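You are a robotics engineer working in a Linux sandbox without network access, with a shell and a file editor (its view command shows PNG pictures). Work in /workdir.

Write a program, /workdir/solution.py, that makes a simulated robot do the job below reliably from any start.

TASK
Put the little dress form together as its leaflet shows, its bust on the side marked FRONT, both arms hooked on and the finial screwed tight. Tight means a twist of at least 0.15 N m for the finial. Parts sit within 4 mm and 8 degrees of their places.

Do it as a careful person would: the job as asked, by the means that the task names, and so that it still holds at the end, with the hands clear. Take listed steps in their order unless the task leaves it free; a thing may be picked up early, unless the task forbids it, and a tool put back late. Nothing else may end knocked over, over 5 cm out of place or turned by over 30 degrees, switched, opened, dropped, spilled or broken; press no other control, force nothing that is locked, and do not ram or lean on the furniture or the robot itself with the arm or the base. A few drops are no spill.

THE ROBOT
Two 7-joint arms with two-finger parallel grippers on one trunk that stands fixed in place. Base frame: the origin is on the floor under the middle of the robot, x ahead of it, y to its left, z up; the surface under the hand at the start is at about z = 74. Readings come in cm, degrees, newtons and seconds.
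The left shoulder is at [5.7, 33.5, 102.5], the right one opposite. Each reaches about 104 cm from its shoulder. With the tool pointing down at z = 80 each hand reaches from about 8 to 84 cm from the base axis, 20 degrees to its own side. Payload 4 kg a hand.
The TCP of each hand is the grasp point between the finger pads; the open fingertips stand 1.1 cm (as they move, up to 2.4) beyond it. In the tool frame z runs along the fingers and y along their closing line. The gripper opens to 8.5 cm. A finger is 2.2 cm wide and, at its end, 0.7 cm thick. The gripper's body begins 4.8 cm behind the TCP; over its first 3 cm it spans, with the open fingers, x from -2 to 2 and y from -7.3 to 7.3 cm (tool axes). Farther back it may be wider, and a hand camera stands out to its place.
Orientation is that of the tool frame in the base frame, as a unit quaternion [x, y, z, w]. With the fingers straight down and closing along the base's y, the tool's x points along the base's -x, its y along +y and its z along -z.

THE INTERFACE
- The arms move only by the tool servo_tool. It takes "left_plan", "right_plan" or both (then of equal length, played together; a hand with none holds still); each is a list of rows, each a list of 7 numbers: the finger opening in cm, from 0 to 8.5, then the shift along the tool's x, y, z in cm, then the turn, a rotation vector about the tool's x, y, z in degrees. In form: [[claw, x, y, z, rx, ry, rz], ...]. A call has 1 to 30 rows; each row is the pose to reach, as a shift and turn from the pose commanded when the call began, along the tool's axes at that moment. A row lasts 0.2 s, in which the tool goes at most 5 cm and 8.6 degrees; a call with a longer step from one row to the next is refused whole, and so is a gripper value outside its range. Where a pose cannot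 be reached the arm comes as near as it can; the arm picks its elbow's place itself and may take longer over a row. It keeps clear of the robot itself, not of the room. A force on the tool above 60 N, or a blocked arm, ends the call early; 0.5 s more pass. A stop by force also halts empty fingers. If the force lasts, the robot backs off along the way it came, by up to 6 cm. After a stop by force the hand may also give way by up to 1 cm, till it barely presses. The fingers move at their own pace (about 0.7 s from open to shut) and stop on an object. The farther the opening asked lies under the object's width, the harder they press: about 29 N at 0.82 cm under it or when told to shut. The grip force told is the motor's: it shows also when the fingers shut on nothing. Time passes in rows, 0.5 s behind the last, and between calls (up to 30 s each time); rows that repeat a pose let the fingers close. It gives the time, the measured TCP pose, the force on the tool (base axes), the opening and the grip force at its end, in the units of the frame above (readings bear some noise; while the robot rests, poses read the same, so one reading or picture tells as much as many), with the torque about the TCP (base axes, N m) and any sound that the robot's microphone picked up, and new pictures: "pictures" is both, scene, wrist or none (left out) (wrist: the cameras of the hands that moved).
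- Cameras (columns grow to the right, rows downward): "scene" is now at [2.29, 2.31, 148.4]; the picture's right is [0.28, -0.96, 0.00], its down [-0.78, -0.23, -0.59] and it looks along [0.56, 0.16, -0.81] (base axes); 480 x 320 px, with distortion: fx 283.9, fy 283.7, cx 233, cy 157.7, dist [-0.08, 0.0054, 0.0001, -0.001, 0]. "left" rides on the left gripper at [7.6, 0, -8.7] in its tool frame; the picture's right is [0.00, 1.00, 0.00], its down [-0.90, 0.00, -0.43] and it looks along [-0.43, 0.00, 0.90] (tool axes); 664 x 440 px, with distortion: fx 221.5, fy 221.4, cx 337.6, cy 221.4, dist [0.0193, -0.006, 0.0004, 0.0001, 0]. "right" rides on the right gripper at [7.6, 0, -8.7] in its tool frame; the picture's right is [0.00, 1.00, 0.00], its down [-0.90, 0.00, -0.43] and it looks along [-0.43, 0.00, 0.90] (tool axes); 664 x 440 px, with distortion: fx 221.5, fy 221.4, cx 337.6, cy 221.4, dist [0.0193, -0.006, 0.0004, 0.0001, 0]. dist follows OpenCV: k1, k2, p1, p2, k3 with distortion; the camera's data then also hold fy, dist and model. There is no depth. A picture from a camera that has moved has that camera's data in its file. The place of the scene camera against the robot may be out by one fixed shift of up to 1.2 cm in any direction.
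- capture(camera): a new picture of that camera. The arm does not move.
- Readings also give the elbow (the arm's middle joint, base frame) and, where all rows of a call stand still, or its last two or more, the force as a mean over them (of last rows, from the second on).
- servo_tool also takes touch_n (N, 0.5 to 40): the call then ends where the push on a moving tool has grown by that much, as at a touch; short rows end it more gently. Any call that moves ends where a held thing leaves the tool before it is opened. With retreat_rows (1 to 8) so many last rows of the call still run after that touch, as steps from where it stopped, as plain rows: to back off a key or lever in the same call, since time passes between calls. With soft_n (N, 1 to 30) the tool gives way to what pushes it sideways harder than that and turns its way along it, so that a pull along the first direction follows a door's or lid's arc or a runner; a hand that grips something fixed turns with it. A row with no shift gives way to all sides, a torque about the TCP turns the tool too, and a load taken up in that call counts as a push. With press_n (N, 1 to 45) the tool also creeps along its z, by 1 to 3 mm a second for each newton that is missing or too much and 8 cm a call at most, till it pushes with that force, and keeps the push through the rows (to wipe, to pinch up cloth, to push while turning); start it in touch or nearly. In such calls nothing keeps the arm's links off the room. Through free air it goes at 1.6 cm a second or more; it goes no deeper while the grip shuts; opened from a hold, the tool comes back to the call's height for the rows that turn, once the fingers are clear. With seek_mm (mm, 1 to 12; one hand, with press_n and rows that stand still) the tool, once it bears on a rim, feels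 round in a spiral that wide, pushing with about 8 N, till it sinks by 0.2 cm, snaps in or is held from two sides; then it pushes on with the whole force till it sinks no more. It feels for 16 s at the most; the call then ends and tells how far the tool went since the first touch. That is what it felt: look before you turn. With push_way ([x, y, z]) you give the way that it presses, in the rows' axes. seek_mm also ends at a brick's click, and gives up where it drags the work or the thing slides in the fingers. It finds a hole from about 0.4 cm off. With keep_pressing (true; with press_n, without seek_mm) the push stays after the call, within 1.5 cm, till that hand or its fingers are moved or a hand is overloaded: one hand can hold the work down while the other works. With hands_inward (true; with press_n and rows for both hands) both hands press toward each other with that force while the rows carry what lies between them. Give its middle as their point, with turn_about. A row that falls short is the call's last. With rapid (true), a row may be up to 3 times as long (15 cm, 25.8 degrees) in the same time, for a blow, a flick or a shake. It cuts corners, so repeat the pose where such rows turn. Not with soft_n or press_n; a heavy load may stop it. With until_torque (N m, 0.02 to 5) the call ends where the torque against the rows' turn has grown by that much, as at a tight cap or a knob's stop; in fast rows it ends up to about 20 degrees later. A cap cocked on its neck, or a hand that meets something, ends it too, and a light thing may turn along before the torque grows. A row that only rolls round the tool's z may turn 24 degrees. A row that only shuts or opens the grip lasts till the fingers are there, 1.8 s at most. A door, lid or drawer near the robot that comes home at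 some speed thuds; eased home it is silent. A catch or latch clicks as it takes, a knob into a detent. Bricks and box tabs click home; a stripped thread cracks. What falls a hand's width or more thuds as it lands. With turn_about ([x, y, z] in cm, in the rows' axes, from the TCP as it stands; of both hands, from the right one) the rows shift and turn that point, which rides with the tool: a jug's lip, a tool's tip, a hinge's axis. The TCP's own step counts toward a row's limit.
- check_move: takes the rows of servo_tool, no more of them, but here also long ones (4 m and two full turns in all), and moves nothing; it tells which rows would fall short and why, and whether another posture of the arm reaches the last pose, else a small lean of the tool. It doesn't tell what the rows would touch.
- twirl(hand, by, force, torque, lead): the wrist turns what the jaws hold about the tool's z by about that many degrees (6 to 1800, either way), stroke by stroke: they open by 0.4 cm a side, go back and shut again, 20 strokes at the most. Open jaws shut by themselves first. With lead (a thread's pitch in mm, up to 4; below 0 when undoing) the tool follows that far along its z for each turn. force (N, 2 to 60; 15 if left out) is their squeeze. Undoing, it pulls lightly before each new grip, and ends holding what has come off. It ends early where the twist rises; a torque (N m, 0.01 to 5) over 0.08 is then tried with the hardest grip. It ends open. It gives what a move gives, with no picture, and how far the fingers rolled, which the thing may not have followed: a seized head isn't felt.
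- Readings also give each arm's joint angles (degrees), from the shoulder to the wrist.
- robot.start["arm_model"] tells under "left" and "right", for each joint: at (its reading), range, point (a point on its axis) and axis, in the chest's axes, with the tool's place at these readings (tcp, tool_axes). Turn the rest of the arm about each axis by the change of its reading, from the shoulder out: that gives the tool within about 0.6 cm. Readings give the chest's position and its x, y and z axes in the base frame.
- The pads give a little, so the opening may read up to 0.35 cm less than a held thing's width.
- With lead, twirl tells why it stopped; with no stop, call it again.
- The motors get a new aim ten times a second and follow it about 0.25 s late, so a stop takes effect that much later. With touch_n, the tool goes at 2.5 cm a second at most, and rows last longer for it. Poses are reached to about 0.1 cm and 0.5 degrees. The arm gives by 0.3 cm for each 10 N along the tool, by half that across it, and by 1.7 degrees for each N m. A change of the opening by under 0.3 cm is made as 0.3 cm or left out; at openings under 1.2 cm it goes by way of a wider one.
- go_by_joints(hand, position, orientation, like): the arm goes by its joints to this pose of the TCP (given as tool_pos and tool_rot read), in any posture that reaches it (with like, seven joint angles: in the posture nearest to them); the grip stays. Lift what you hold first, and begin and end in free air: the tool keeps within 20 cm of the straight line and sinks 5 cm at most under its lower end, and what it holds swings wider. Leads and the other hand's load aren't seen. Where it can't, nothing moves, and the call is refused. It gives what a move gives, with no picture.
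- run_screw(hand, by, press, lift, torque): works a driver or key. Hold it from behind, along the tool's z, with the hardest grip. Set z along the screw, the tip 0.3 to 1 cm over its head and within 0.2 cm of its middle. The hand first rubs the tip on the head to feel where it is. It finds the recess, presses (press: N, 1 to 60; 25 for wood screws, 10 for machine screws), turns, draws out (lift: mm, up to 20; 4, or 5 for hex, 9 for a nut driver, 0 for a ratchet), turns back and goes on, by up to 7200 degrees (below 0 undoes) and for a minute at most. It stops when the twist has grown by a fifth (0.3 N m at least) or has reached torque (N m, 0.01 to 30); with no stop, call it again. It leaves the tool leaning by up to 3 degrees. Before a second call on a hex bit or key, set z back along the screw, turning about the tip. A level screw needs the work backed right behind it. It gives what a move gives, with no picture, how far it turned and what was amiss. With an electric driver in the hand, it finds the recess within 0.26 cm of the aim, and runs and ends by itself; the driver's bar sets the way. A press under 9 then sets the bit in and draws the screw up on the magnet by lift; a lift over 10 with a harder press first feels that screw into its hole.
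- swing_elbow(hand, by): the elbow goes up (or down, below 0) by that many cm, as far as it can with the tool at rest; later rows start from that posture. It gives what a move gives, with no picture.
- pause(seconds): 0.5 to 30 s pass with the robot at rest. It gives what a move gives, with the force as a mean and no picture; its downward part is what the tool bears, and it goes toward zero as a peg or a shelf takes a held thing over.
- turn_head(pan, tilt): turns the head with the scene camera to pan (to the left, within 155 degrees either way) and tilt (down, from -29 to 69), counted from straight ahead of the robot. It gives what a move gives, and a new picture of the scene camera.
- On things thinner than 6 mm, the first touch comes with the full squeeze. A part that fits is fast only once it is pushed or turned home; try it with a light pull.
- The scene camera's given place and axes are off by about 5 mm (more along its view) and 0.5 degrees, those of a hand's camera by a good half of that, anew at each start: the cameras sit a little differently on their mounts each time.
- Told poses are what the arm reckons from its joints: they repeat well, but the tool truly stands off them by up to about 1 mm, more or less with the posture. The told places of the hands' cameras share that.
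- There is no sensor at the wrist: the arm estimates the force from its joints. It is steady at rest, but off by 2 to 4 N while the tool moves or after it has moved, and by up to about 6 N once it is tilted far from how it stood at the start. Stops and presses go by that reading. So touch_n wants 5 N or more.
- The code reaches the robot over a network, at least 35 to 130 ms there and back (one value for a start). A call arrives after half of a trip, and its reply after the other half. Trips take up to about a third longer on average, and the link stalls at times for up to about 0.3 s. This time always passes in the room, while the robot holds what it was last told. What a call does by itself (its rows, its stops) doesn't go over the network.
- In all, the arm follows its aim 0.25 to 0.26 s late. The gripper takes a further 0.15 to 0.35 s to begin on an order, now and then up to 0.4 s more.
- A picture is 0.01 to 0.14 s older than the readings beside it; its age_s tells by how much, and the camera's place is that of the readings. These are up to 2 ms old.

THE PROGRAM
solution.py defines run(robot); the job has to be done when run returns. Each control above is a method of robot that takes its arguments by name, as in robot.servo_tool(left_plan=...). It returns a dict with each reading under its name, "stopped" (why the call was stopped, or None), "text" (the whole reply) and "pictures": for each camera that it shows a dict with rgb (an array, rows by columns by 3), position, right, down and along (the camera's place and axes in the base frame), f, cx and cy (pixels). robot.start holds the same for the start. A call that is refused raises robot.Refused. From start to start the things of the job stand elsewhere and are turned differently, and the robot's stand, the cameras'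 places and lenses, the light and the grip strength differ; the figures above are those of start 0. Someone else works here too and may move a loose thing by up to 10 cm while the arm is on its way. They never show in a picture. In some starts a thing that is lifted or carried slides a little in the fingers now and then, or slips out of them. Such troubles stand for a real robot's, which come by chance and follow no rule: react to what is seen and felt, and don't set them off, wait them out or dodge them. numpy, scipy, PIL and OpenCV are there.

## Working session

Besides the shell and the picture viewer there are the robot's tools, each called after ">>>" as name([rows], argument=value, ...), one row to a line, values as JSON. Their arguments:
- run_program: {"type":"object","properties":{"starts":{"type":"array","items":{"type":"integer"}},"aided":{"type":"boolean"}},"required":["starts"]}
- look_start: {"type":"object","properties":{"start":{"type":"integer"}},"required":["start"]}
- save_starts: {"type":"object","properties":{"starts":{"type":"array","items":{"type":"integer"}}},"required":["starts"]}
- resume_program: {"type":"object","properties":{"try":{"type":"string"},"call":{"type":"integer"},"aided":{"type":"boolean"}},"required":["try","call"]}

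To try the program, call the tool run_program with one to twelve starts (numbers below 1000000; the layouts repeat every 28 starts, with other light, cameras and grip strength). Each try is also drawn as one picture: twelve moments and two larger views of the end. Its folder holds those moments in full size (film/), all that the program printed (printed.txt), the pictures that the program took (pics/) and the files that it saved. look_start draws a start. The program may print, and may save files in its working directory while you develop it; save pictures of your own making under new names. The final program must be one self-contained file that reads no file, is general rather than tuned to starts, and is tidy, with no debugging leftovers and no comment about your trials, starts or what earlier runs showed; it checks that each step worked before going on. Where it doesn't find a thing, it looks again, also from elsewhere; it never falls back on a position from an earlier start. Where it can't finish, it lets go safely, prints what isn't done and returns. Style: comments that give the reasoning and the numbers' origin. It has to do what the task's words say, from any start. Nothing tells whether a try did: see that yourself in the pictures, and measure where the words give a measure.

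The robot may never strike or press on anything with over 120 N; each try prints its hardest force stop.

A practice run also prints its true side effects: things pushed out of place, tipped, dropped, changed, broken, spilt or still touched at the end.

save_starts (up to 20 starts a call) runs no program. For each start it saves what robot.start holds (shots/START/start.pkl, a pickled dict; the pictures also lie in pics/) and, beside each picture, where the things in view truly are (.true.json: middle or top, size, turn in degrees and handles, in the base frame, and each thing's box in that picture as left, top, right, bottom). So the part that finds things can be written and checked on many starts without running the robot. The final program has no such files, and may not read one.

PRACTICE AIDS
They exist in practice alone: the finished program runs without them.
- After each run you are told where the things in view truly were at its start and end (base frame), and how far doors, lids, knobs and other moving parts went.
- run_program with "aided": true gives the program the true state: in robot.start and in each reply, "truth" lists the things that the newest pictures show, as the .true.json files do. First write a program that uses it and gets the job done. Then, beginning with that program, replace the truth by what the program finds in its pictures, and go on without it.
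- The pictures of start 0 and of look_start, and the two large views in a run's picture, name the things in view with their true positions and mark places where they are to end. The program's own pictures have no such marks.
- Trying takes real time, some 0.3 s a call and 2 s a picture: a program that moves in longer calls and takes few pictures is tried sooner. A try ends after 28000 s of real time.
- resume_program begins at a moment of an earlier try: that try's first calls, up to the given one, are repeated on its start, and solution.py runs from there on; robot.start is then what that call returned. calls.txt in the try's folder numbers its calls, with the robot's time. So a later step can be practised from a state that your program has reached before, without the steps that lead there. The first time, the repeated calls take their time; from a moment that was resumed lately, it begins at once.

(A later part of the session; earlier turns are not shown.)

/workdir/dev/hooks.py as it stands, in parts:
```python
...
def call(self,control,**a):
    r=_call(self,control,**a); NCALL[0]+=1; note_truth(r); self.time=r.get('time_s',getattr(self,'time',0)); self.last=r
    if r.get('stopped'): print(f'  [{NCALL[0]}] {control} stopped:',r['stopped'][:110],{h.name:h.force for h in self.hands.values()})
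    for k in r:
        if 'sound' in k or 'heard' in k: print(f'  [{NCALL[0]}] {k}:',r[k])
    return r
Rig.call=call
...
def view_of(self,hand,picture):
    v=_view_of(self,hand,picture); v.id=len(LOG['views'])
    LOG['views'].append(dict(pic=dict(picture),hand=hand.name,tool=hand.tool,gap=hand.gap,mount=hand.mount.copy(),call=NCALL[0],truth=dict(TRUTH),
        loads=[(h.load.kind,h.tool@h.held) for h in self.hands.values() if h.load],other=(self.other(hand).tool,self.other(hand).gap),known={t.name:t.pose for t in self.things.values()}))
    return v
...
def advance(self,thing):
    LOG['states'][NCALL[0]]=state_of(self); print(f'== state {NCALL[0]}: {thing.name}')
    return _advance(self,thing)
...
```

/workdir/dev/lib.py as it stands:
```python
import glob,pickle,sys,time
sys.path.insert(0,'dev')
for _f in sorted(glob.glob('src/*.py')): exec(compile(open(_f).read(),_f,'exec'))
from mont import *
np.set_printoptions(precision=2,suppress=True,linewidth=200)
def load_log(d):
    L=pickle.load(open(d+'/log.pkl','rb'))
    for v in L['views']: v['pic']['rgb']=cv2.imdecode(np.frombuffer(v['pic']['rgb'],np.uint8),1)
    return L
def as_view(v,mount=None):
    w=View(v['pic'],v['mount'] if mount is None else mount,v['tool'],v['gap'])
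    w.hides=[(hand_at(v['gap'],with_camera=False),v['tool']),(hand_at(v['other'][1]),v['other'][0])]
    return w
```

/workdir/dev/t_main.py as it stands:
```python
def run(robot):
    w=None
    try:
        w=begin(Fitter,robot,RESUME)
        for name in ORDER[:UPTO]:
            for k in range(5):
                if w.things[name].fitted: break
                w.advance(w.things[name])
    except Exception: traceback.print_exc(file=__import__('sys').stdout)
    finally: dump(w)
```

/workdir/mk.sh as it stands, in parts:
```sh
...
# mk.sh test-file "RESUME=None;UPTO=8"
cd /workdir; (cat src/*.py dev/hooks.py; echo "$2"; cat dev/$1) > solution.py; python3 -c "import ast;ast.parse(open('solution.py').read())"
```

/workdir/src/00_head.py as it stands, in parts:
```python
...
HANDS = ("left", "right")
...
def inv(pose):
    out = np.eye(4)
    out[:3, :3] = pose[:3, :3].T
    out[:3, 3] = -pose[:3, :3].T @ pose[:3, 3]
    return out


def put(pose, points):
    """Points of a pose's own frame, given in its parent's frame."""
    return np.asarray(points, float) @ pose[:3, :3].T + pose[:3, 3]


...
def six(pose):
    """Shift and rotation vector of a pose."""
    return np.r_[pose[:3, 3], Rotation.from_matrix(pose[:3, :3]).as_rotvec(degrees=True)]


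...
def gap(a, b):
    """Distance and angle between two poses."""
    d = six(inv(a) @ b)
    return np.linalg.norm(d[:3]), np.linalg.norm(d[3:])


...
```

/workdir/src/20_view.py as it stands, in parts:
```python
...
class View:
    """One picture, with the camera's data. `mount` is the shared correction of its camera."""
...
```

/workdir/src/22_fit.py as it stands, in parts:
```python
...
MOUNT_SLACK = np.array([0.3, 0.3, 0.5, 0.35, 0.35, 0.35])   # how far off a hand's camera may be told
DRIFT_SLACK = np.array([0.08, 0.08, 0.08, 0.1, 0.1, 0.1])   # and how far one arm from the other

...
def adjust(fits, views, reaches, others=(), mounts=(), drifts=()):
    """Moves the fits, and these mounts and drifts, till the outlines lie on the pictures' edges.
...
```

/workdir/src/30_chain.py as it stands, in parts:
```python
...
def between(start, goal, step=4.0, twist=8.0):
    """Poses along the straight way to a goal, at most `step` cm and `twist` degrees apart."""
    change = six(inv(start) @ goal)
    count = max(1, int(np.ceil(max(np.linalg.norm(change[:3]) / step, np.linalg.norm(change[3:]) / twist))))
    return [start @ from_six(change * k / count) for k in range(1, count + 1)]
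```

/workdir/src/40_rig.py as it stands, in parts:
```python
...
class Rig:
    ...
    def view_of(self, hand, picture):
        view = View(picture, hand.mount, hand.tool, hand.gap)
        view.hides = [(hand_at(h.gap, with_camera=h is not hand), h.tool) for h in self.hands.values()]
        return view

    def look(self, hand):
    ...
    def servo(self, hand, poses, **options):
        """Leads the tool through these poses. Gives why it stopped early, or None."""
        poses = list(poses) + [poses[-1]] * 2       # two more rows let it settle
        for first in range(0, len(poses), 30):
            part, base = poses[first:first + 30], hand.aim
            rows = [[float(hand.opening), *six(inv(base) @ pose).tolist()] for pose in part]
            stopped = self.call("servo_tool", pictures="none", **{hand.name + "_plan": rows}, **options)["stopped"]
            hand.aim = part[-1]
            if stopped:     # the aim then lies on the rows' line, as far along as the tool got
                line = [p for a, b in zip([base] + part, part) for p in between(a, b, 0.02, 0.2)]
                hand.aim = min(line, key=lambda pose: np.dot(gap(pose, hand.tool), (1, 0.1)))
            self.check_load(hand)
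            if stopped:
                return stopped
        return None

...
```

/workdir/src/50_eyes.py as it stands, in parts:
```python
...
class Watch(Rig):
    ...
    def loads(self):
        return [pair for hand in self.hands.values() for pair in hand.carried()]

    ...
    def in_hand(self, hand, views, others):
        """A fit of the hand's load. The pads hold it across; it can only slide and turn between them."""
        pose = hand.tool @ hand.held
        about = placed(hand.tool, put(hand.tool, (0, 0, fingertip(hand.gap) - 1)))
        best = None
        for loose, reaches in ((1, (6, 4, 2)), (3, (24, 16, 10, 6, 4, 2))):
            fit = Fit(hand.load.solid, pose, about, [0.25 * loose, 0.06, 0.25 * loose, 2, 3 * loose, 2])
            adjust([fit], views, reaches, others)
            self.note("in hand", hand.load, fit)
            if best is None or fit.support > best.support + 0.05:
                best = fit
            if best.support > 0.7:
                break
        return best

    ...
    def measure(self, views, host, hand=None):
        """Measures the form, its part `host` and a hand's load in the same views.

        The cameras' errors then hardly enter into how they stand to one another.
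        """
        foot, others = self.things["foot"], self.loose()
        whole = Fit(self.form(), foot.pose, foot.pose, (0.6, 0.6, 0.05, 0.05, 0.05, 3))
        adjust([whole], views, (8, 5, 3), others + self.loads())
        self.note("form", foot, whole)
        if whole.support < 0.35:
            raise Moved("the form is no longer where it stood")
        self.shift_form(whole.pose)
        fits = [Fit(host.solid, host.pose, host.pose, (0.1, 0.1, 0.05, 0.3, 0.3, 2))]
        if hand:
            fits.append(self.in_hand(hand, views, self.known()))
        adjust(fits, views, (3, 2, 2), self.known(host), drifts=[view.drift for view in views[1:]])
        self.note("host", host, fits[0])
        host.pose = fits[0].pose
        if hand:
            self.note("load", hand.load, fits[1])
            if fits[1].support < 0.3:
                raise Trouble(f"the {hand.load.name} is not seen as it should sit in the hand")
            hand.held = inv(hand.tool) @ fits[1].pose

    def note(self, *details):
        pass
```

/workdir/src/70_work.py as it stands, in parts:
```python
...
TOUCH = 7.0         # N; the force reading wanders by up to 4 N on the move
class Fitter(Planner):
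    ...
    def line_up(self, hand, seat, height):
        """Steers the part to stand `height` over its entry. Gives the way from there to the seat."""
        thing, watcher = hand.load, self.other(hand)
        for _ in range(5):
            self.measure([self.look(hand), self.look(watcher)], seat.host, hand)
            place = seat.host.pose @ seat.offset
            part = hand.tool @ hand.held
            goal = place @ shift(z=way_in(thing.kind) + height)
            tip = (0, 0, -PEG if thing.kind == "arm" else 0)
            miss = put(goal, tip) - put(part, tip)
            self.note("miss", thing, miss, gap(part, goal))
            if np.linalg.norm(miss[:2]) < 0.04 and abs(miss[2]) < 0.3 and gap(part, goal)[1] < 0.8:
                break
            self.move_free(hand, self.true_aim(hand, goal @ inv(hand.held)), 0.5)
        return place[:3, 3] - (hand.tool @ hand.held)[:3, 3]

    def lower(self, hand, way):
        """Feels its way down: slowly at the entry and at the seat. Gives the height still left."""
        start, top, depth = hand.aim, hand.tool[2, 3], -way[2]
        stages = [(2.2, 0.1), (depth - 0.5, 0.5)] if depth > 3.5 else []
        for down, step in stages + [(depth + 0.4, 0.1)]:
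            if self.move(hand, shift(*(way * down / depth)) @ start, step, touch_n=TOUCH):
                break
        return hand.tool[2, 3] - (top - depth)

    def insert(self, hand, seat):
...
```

View /workdir/pics/see.png

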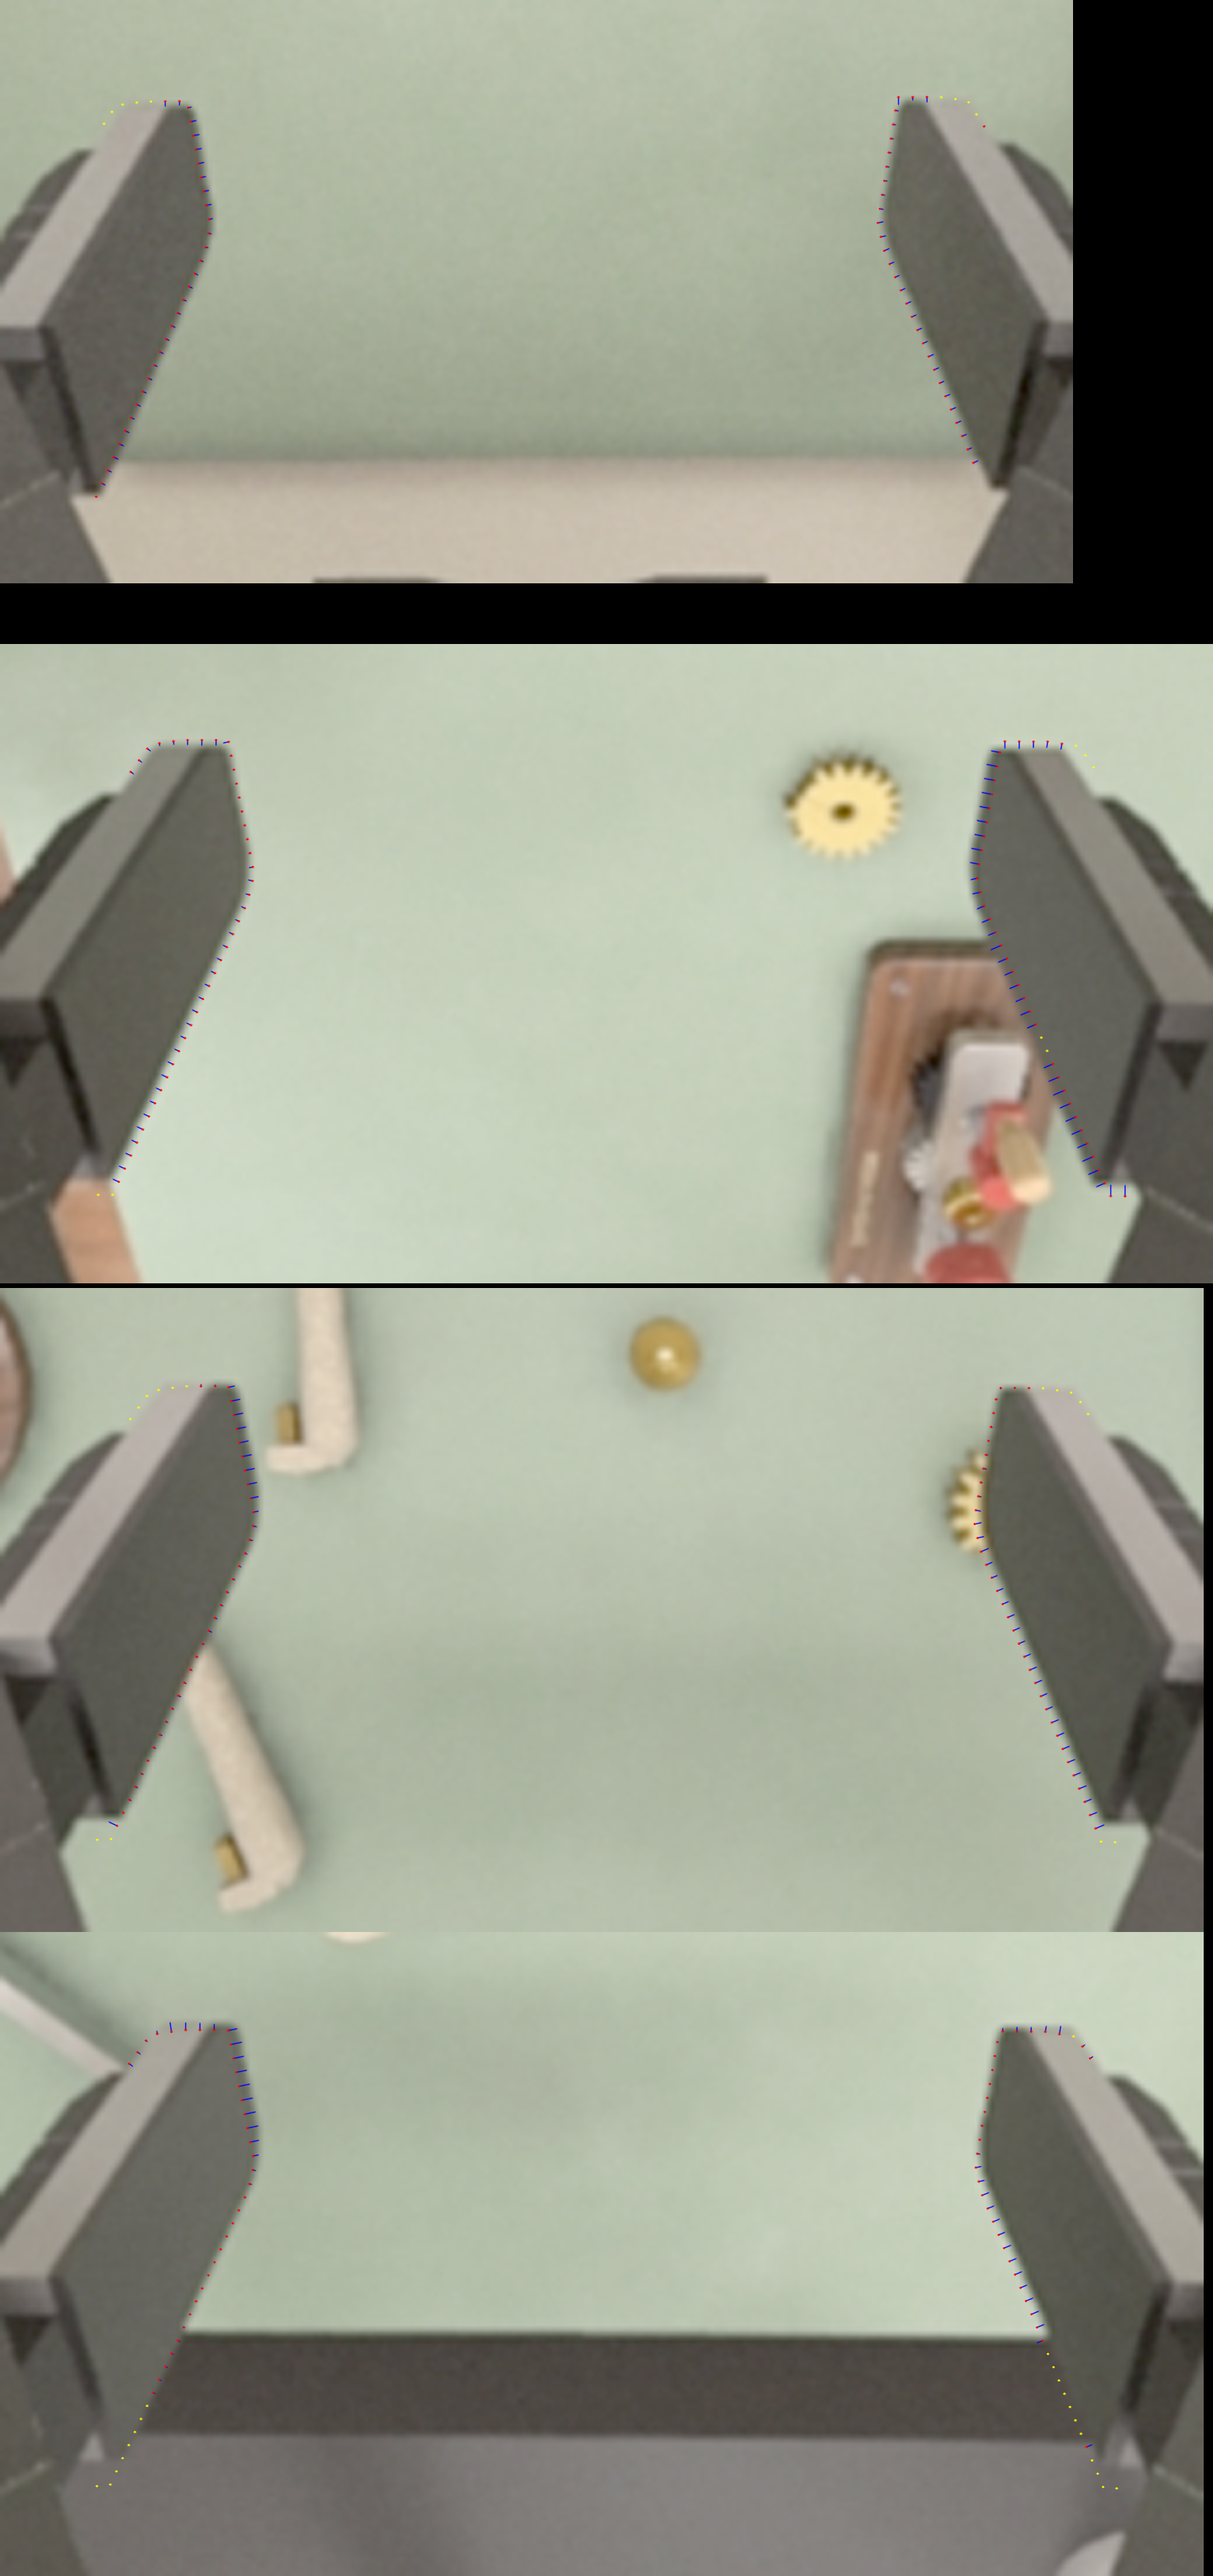

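```bash
cd /workdir && cat > t.py <<'E'
exec(open('dev/lib.py').read())
np.set_printoptions(precision=4)
L=load_log('runs/011_start12')
V=L['views']
for i,v in enumerate(V[:16]):
    w=as_view(v); print(i,v['hand'],six(inv(v['tool'])@w.told), v['pic']['right'],v['pic']['position'],v['pic'].get('age_s'))
print({k:v for k,v in V[3]['pic'].items() if k!='rgb'})
ims=[]
for i in (1,6,7,8,9,10):
    g=V[i]['pic']['rgb'].astype(float).mean(2); 
    out=[]
    for row in (250,262,280,300):
        p=g[row,250:430]; d=np.abs(np.gradient(p)); 
        l=np.argmax(d[:60]*(np.gradient(p)[:60]>0)); r=120+np.argmax(d[120:]*(np.gradient(p)[120:]<0))
        f=lambda k:250+k+0.5*(d[k-1]-d[k+1])/(d[k-1]-2*d[k]+d[k+1])
        out+= [f(l),f(min(r,178))]
    print(i,np.round(out,1))
E
python3 t.py
```

```text
0 left [  7.59    -0.0029  -8.53   -19.9556 -20.0159  88.4779] [0.0018 1.     0.0017] [ 42.81  20.23 113.08] 0.036
1 right [  7.6326  -0.1253  -8.6859 -19.9665 -20.0233  88.4458] [0.0013 1.     0.0037] [ 44.43 -15.67 107.66] 0.02
2 left [  7.6143   0.0285  -8.5385 -20.0552 -20.1015  88.4234] [-1.      0.004  -0.0003] [ 49.94  12.44 110.6 ] 0.023
3 left [  7.5494  -0.0299  -8.5421 -20.0214 -20.0765  88.3697] [ 0.001  -1.     -0.0045] [ 70.21  26.99 110.91] 0.039
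4 left [  7.5416  -0.0202  -8.5417 -19.8924 -20.037   88.4275] [ 0.0022 -1.     -0.0032] [ 68.31   5.98 109.19] 0.017
5 left [  7.59     0.0094  -8.5501 -19.896  -20.0378  88.4651] [ 0.0003 -1.      0.0028] [ 59.6    8.06 104.56] 0.016
6 right [  7.5145  -0.0255  -8.6589 -20.0831 -19.9801  88.4153] [ 1.     -0.0005  0.0041] [ 49.97 -12.47 110.7 ] 0.026
7 right [  7.6223   0.1177  -8.6738 -20.0217 -20.0536  88.4165] [-0.0046 -1.     -0.0014] [ 70.24 -27.13 111.08] 0.049
8 right [  7.6093   0.131   -8.6356 -19.9076 -20.0545  88.3669] [-0.0023 -1.      0.0019] [ 68.28  -6.06 109.35] 0.04
9 right [  7.6398   0.118   -8.6402 -19.9597 -20.0175  88.4553] [ 0.0006 -1.     -0.0023] [ 59.66  -8.16 104.66] 0.022
10 right [  7.5577   0.1006  -8.7329 -19.9476 -20.0387  88.4402] [ 0.6127 -0.7903  0.0012] [40.96 13.46 93.66] 0.029
11 right [  7.5652   0.0788  -8.741  -20.0157 -20.0055  88.4105] [ 0.6125 -0.7904 -0.0052] [40.93 13.27 93.72] 0.023
12 right [  7.629   -0.1006  -8.6718 -19.9222 -20.0416  88.5173] [0.0034 1.     0.0039] [50.54 -0.16 92.37] 0.021
13 left [  7.6694  -0.0309  -8.5908 -19.9232 -19.9809  88.3779] [0.9661 0.2585 0.001 ] [58.5  18.75 79.67] 0.044
14 right [  7.6492  -0.0984  -8.6896 -19.8769 -20.1548  88.4301] [-0.0027  0.9998  0.0184] [50.51 -0.36 90.97] 0.037
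15 left [  7.6615  -0.0239  -8.5814 -19.9213 -19.984   88.3793] [0.9661 0.2584 0.001 ] [58.5  18.75 79.66] 0.037
{'position': array([ 70.21,  26.99, 110.91]), 'right': array([ 0.001 , -1.    , -0.0045]), 'down': array([-0.9999, -0.001 ,  0.0106]), 'along': array([-0.0106,  0.0045, -0.9999]), 'f': 221.5, 'cx': 337.6, 'cy': 221.4, 'fy': 221.4, 'dist': array([ 0.0193, -0.006 ,  0.0004,  0.0001,  0.    ]), 'model': 'radial', 'age_s': 0.039}
1 [257.3 393.9 253.  415.1 256.5 411.7 252.3 412.8]
6 [290.1 404.4 253.  415.3 256.5 411.9 252.3 414.9]
7 [266.4 377.1 252.9 415.3 256.5 411.9 252.3 415.2]
8 [268.5 406.8 252.9 415.2 256.7 411.9 282.2 415.2]
9 [305.  401.  253.1 415.3 256.7 411.9 252.4 415.2]
10 [253.9 400.2 253.  415.3 256.6 411.9 252.3 415.2]
```

```bash
cd /workdir && cat > t.py <<'E'
exec(open('dev/lib.py').read())
np.set_printoptions(precision=3)
for run in ('011_start12','010_start11'):
  L=load_log('runs/'+run)
  for hand in HANDS:
    V=[v for v in L['views'] if v['hand']==hand]
    A=np.vstack([np.c_[v['tool'][:3,:3],np.eye(3)] for v in V]); y=np.concatenate([v['pic']['position']-v['tool'][:3,3] for v in V])
    x=np.linalg.lstsq(A,y,rcond=None)[0]; print(run,hand,'tool const',x[:3],'base const',x[3:],'resid',np.abs(A@x-y).max())
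    for v in V[:9]:
        w=as_view(v); print('    ',v['tool'][:3,3],v['pic']['position']-put(v['tool'],x[:3]))
E
python3 t.py
```

```text
011_start12 left tool const [ 7.6   -0.003 -8.615] base const [-0.024  0.005 -0.074] resid 0.04925758538747882
     [ 50.4   20.25 104.55] [ 0.01   0.    -0.085]
     [ 49.99  20.03 102.04] [-0.032 -0.014 -0.077]
     [66.97 27.   99.98] [-0.015  0.027 -0.088]
     [66.01  5.97 98.03] [-0.015  0.017 -0.093]
     [52.01  8.02 96.01] [-0.01  -0.013 -0.065]
     [61.51  7.64 80.03] [-0.033  0.018 -0.069]
     [61.5   7.65 80.02] [-0.023  0.008 -0.069]
     [61.51  7.64 80.02] [-0.033  0.008 -0.069]
     [61.51  7.64 80.02] [-0.033  0.008 -0.059]
011_start12 right tool const [ 7.631  0.002 -8.682] base const [-0.005 -0.117 -0.025] resid 0.03804143484696147
     [ 52.08 -15.51  98.99] [-0.001 -0.128  0.003]
     [ 50.02 -19.96 102.02] [-0.028 -0.117 -0.024]
     [ 66.99 -26.99 100.  ] [-0.005 -0.115 -0.012]
     [65.99 -5.96 98.07] [ 0.004 -0.129 -0.051]
     [52.02 -8.04 96.02] [ 0.009 -0.116 -0.042]
     [42.38 14.65 82.26] [-0.008 -0.13  -0.024]
     [42.36 14.55 82.32] [-0.022 -0.114 -0.014]
     [62.07 -0.07 91.69] [ 0.009 -0.103 -0.006]
     [62.06 -0.18 90.2 ] [-0.017 -0.101 -0.009]
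010_start11 left tool const [ 7.626  0.001 -8.591] base const [-0.009  0.022  0.024] resid 0.02254380136689481
     [ 43.54  14.72 108.04] [-0.011  0.009  0.004]
     [ 49.96  19.97 102.01] [-0.02   0.036  0.039]
     [66.97 27.01 99.97] [-0.009  0.019  0.034]
     [66.    5.99 98.01] [-0.007  0.     0.011]
     [52.    7.98 95.99] [0.004 0.044 0.029]
010_start11 right tool const [ 7.653  0.015 -8.714] base const [-0.121 -0.047 -0.057] resid 0.032692232431351956
     [ 43.75 -14.25 105.82] [-0.137 -0.055 -0.074]
     [ 50.01 -20.02 102.  ] [-0.093 -0.059 -0.046]
     [ 67.02 -27.04  99.99] [-0.112 -0.056 -0.03 ]
     [66.07 -6.04 98.03] [-0.131 -0.014 -0.065]
     [51.97 -8.03 96.05] [-0.131 -0.05  -0.069]
```

```bash
cd /workdir && cat > dev/ed.py <<'E'
def sub(p,a,b):
    p='/workdir/'+p; s=open(p).read(); assert s.count(a)>=1,(p,a); open(p,'w').write(s.replace(a,b))
E
python3 - <<'E'
import sys; sys.path.insert(0,'/workdir/dev'); from ed import sub
sub('src/40_rig.py','''        view = View(picture, hand.mount, hand.tool, hand.gap)
''','''        view = View(picture, hand.mount, hand.tool, hand.gap)
        # The camera's told place strays from the tool's by a millimetre; it is the tool that is steered.
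        view.told[:3, 3] += hand.tool[:3, 3] - (view.told @ inv(hand.camera))[:3, 3]
''')
sub('src/40_rig.py','''            hand.aim = part[-1]
            if stopped:     # the aim then lies on the rows' line, as far along as the tool got
                line = [p for a, b in zip([base] + part, part) for p in between(a, b, 0.02, 0.2)]
                hand.aim = min(line, key=lambda pose: np.dot(gap(pose, hand.tool), (1, 0.1)))
''','''            hand.aim = hand.tool if stopped else part[-1]
''')
sub('src/22_fit.py','DRIFT_SLACK = np.array([0.08, 0.08, 0.08, 0.1, 0.1, 0.1])','DRIFT_SLACK = np.array([0.12, 0.12, 0.12, 0.1, 0.1, 0.1])')
sub('src/50_eyes.py','[0.25 * loose, 0.06, 0.25 * loose, 2, 3 * loose, 2]','[0.25 * loose, 0.12, 0.25 * loose, 1.5, 3 * loose, 1.5]')
sub('src/50_eyes.py','adjust([whole], views, (8, 5, 3), others + self.loads())','''drifts = [view.drift for view in views[1:]]
        adjust([whole], views, (8, 5, 3), others + self.loads(), drifts=drifts)''')
sub('src/50_eyes.py','drifts=[view.drift for view in views[1:]])\n        self.note("host"','drifts=drifts)\n        self.note("host"')
sub('src/70_work.py','''step, touch_n=TOUCH):
                break
        return hand.tool''','''step, touch_n=2 * TOUCH):
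                break
        return hand.tool''')
sub('dev/hooks.py',"r['stopped'][:110]","r['stopped'][:210]")
sub('dev/hooks.py',"LOG['views'].append(dict(pic=dict(picture),","LOG['views'].append(dict(pic=dict(picture,position=v.told[:3,3].copy()),")
sub('dev/t_main.py','''                w.advance(w.things[name])
''','''                try: w.advance(w.things[name])
                except (Slipped,Moved) as e: print('TROUBLE',e)
''')
sub('dev/t_main.py','range(5)','range(8)')
sub('dev/hooks.py','''    for k in r:
        if 'sound' in k or 'heard' in k: print(f'  [{NCALL[0]}] {k}:',r[k])
''','''    for line in r.get('text','').splitlines():
        if any(s in line for s in ('sound','heard','click','thud','crack')): print(f'  [{NCALL[0]}] TEXT',line[:200])
''')
E
./mk.sh t_main.py "RESUME=None;UPTO=7"
```

```text
(no output)
```

>>> run_program(starts=[12], aided=true)

```text
start 12: the program ran to its end; ended at 856 s after 362 calls; force stops 0; side effects: df arm1 is still touched; picture: runs/012_start12/film.png
truly, at the start (base frame, cm): square pole middle [43.4, 15.4, 75.3], turned -52.0 degrees; hip section middle [76.0, 12.6, 76.3], turned -81.0 degrees; waist section middle [74.6, -0.9, 75.3], turned -77.0 degrees; bust section middle [47.8, -1.1, 78.0], turned 110.0 degrees; padded arm middle [51.0, -12.4, 74.7], turned -66.0 degrees; padded arm middle [66.1, -15.6, 74.7], turned -84.0 degrees; neck cap middle [60.9, 13.8, 74.5], turned -131.0 degrees; finial middle [65.0, -28.1, 75.4], turned 154.0 degrees; dress form foot middle [63.5, 0.0, 75.3], turned -90.0 degrees; pole holder middle [69.5, 25.0, 75.1], turned -90.0 degrees; broken gear middle [59.5, -40.5, 74.6], turned -90.0 degrees; crank middle [66.5, -54.2, 81.7],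 turned -90.0 degrees
truly, at the end (base frame, cm): square pole middle [63.5, 0.0, 86.4], turned 90.0 degrees; hip section middle [63.6, 0.0, 83.3], turned 89.0 degrees; waist section middle [63.6, 0.0, 86.9], turned 90.0 degrees; bust section middle [63.3, 0.0, 92.2], turned -89.0 degrees; padded arm middle [51.0, -12.4, 74.7], turned -66.0 degrees; padded arm middle [62.5, 4.7, 126.4], turned 83.0 degrees; neck cap middle [60.9, 13.8, 74.5], turned -131.0 degrees; finial middle [65.0, -28.1, 75.4], turned 154.0 degrees; dress form foot middle [63.5, 0.0, 75.3], turned -90.0 degrees; pole holder middle [69.5, 25.0, 75.1], turned -90.0 degrees
 True)
[331 t=777 cpu=224] go_to right <[49.  0. 85.] head 90 tilt 40 cam down>
[335 t=792 cpu=228] go_to left <[53.9  8.8 90. ] head -103 tilt 51 cam down>
  [340|v82] in hand arm 1: sup 0.73/144 ch [-0.11  0.01  0.01  0.02  0.56 -0.23] [49.96  1.08 83.6 ] tilt 71.5 yaw 90.8 | err [ 0.06 -0.02 -0.  ] true yaw 123.0 tilt 72
  [349|v84] in hand arm 1: sup 0.61/181 ch [ 0.04  0.04 -0.    0.18 -0.13  0.53] [49.99  1.07 83.6 ] tilt 71.3 yaw 90.1 | err [ 0.09 -0.03 -0.1 ] true yaw 123.0 tilt 72
  [349|v84] in hand arm 1: sup 0.61/181 ch [ 0.05  0.04 -0.01  0.23 -0.15  0.59] [50.    1.08 83.6 ] tilt 71.2 yaw 90.0 | err [ 0.1  -0.02 -0.1 ] true yaw 123.0 tilt 72
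[349 t=814 cpu=229] park right
== state 350: arm 1
[350 t=819 cpu=230] insert left Seat(bust 180)
[350 t=819 cpu=230] go_to left <[ 63.4   7.  103.1] head -88 tilt 39 cam up>
[353 t=828 cpu=232] go_to right <[50.1  4.1 99.8] head 0 tilt 50 cam down>
  [358|v86] form foot: sup 0.46/36 ch [ 0.65  0.02 -0.   -0.    0.   -0.02] [62.8  -0.04 75.61] tilt 0.1 yaw -179.5 | err [-0.7  -0.04  0.31] true yaw -90.0 tilt 0
  [358|v86] in hand arm 1: sup 0.78/127 ch [-0.06 -0.02 -0.04 -0.26 -0.18 -0.31] [63.44  4.96 98.25] tilt 0.5 yaw 1.6 | err [0.04 0.06 0.05] true yaw 82.0 tilt 1
  [358|v86] host bust: sup 0.00/0 ch [0. 0. 0. 0. 0. 0.] [ 61.77   0.04 123.51] tilt 0.0 yaw -179.1 | err [-1.53  0.04 31.31] true yaw -89.0 tilt 0
  [358|v86] load arm 1: sup 0.79/128 ch [-0.05 -0.02 -0.03 -0.22 -0.2  -0.27] [63.45  4.95 98.25] tilt 0.5 yaw 1.6 | err [0.05 0.05 0.05] true yaw 82.0 tilt 1
  [358] miss arm 1: [-0.87 -0.26 39.73] [48.18  0.49]
Traceback (most recent call last):
  File "solution.py", line 1831, in run
    try: w.advance(w.things[name])
         ~~~~~~~~~^^^^^^^^^^^^^^^^
  File "solution.py", line 1808, in advance
    return _advance(self,thing)
  File "solution.py", line 1733, in advance
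    self.insert(hand, best[1])
    ~~~~~~~~~~~^^^^^^^^^^^^^^^
  File "solution.py", line 1790, in g
    return f(self,*a,**k)
  File "solution.py", line 1702, in insert
    way = self.line_up(hand, seat, 0.8)
  File "solution.py", line 1686, in line_up
    self.move_free(hand, self.true_aim(hand, goal @ inv(hand.held)), 0.5)
    ~~~~~~~~~~~~~~^^^^^^^^^^^^^^^^^^^^^^^^^^^^^^^^^^^^^^^^^^^^^^^^^^^^^^^
  File "solution.py", line 1069, in move_free
    raise Trouble(f"the {hand.name} hand ended {distance:.1f} cm short of its goal ({stopped})")
<run_path>.Trouble: the left hand ended 23.3 cm short of its goal (None)
== end state 362
```

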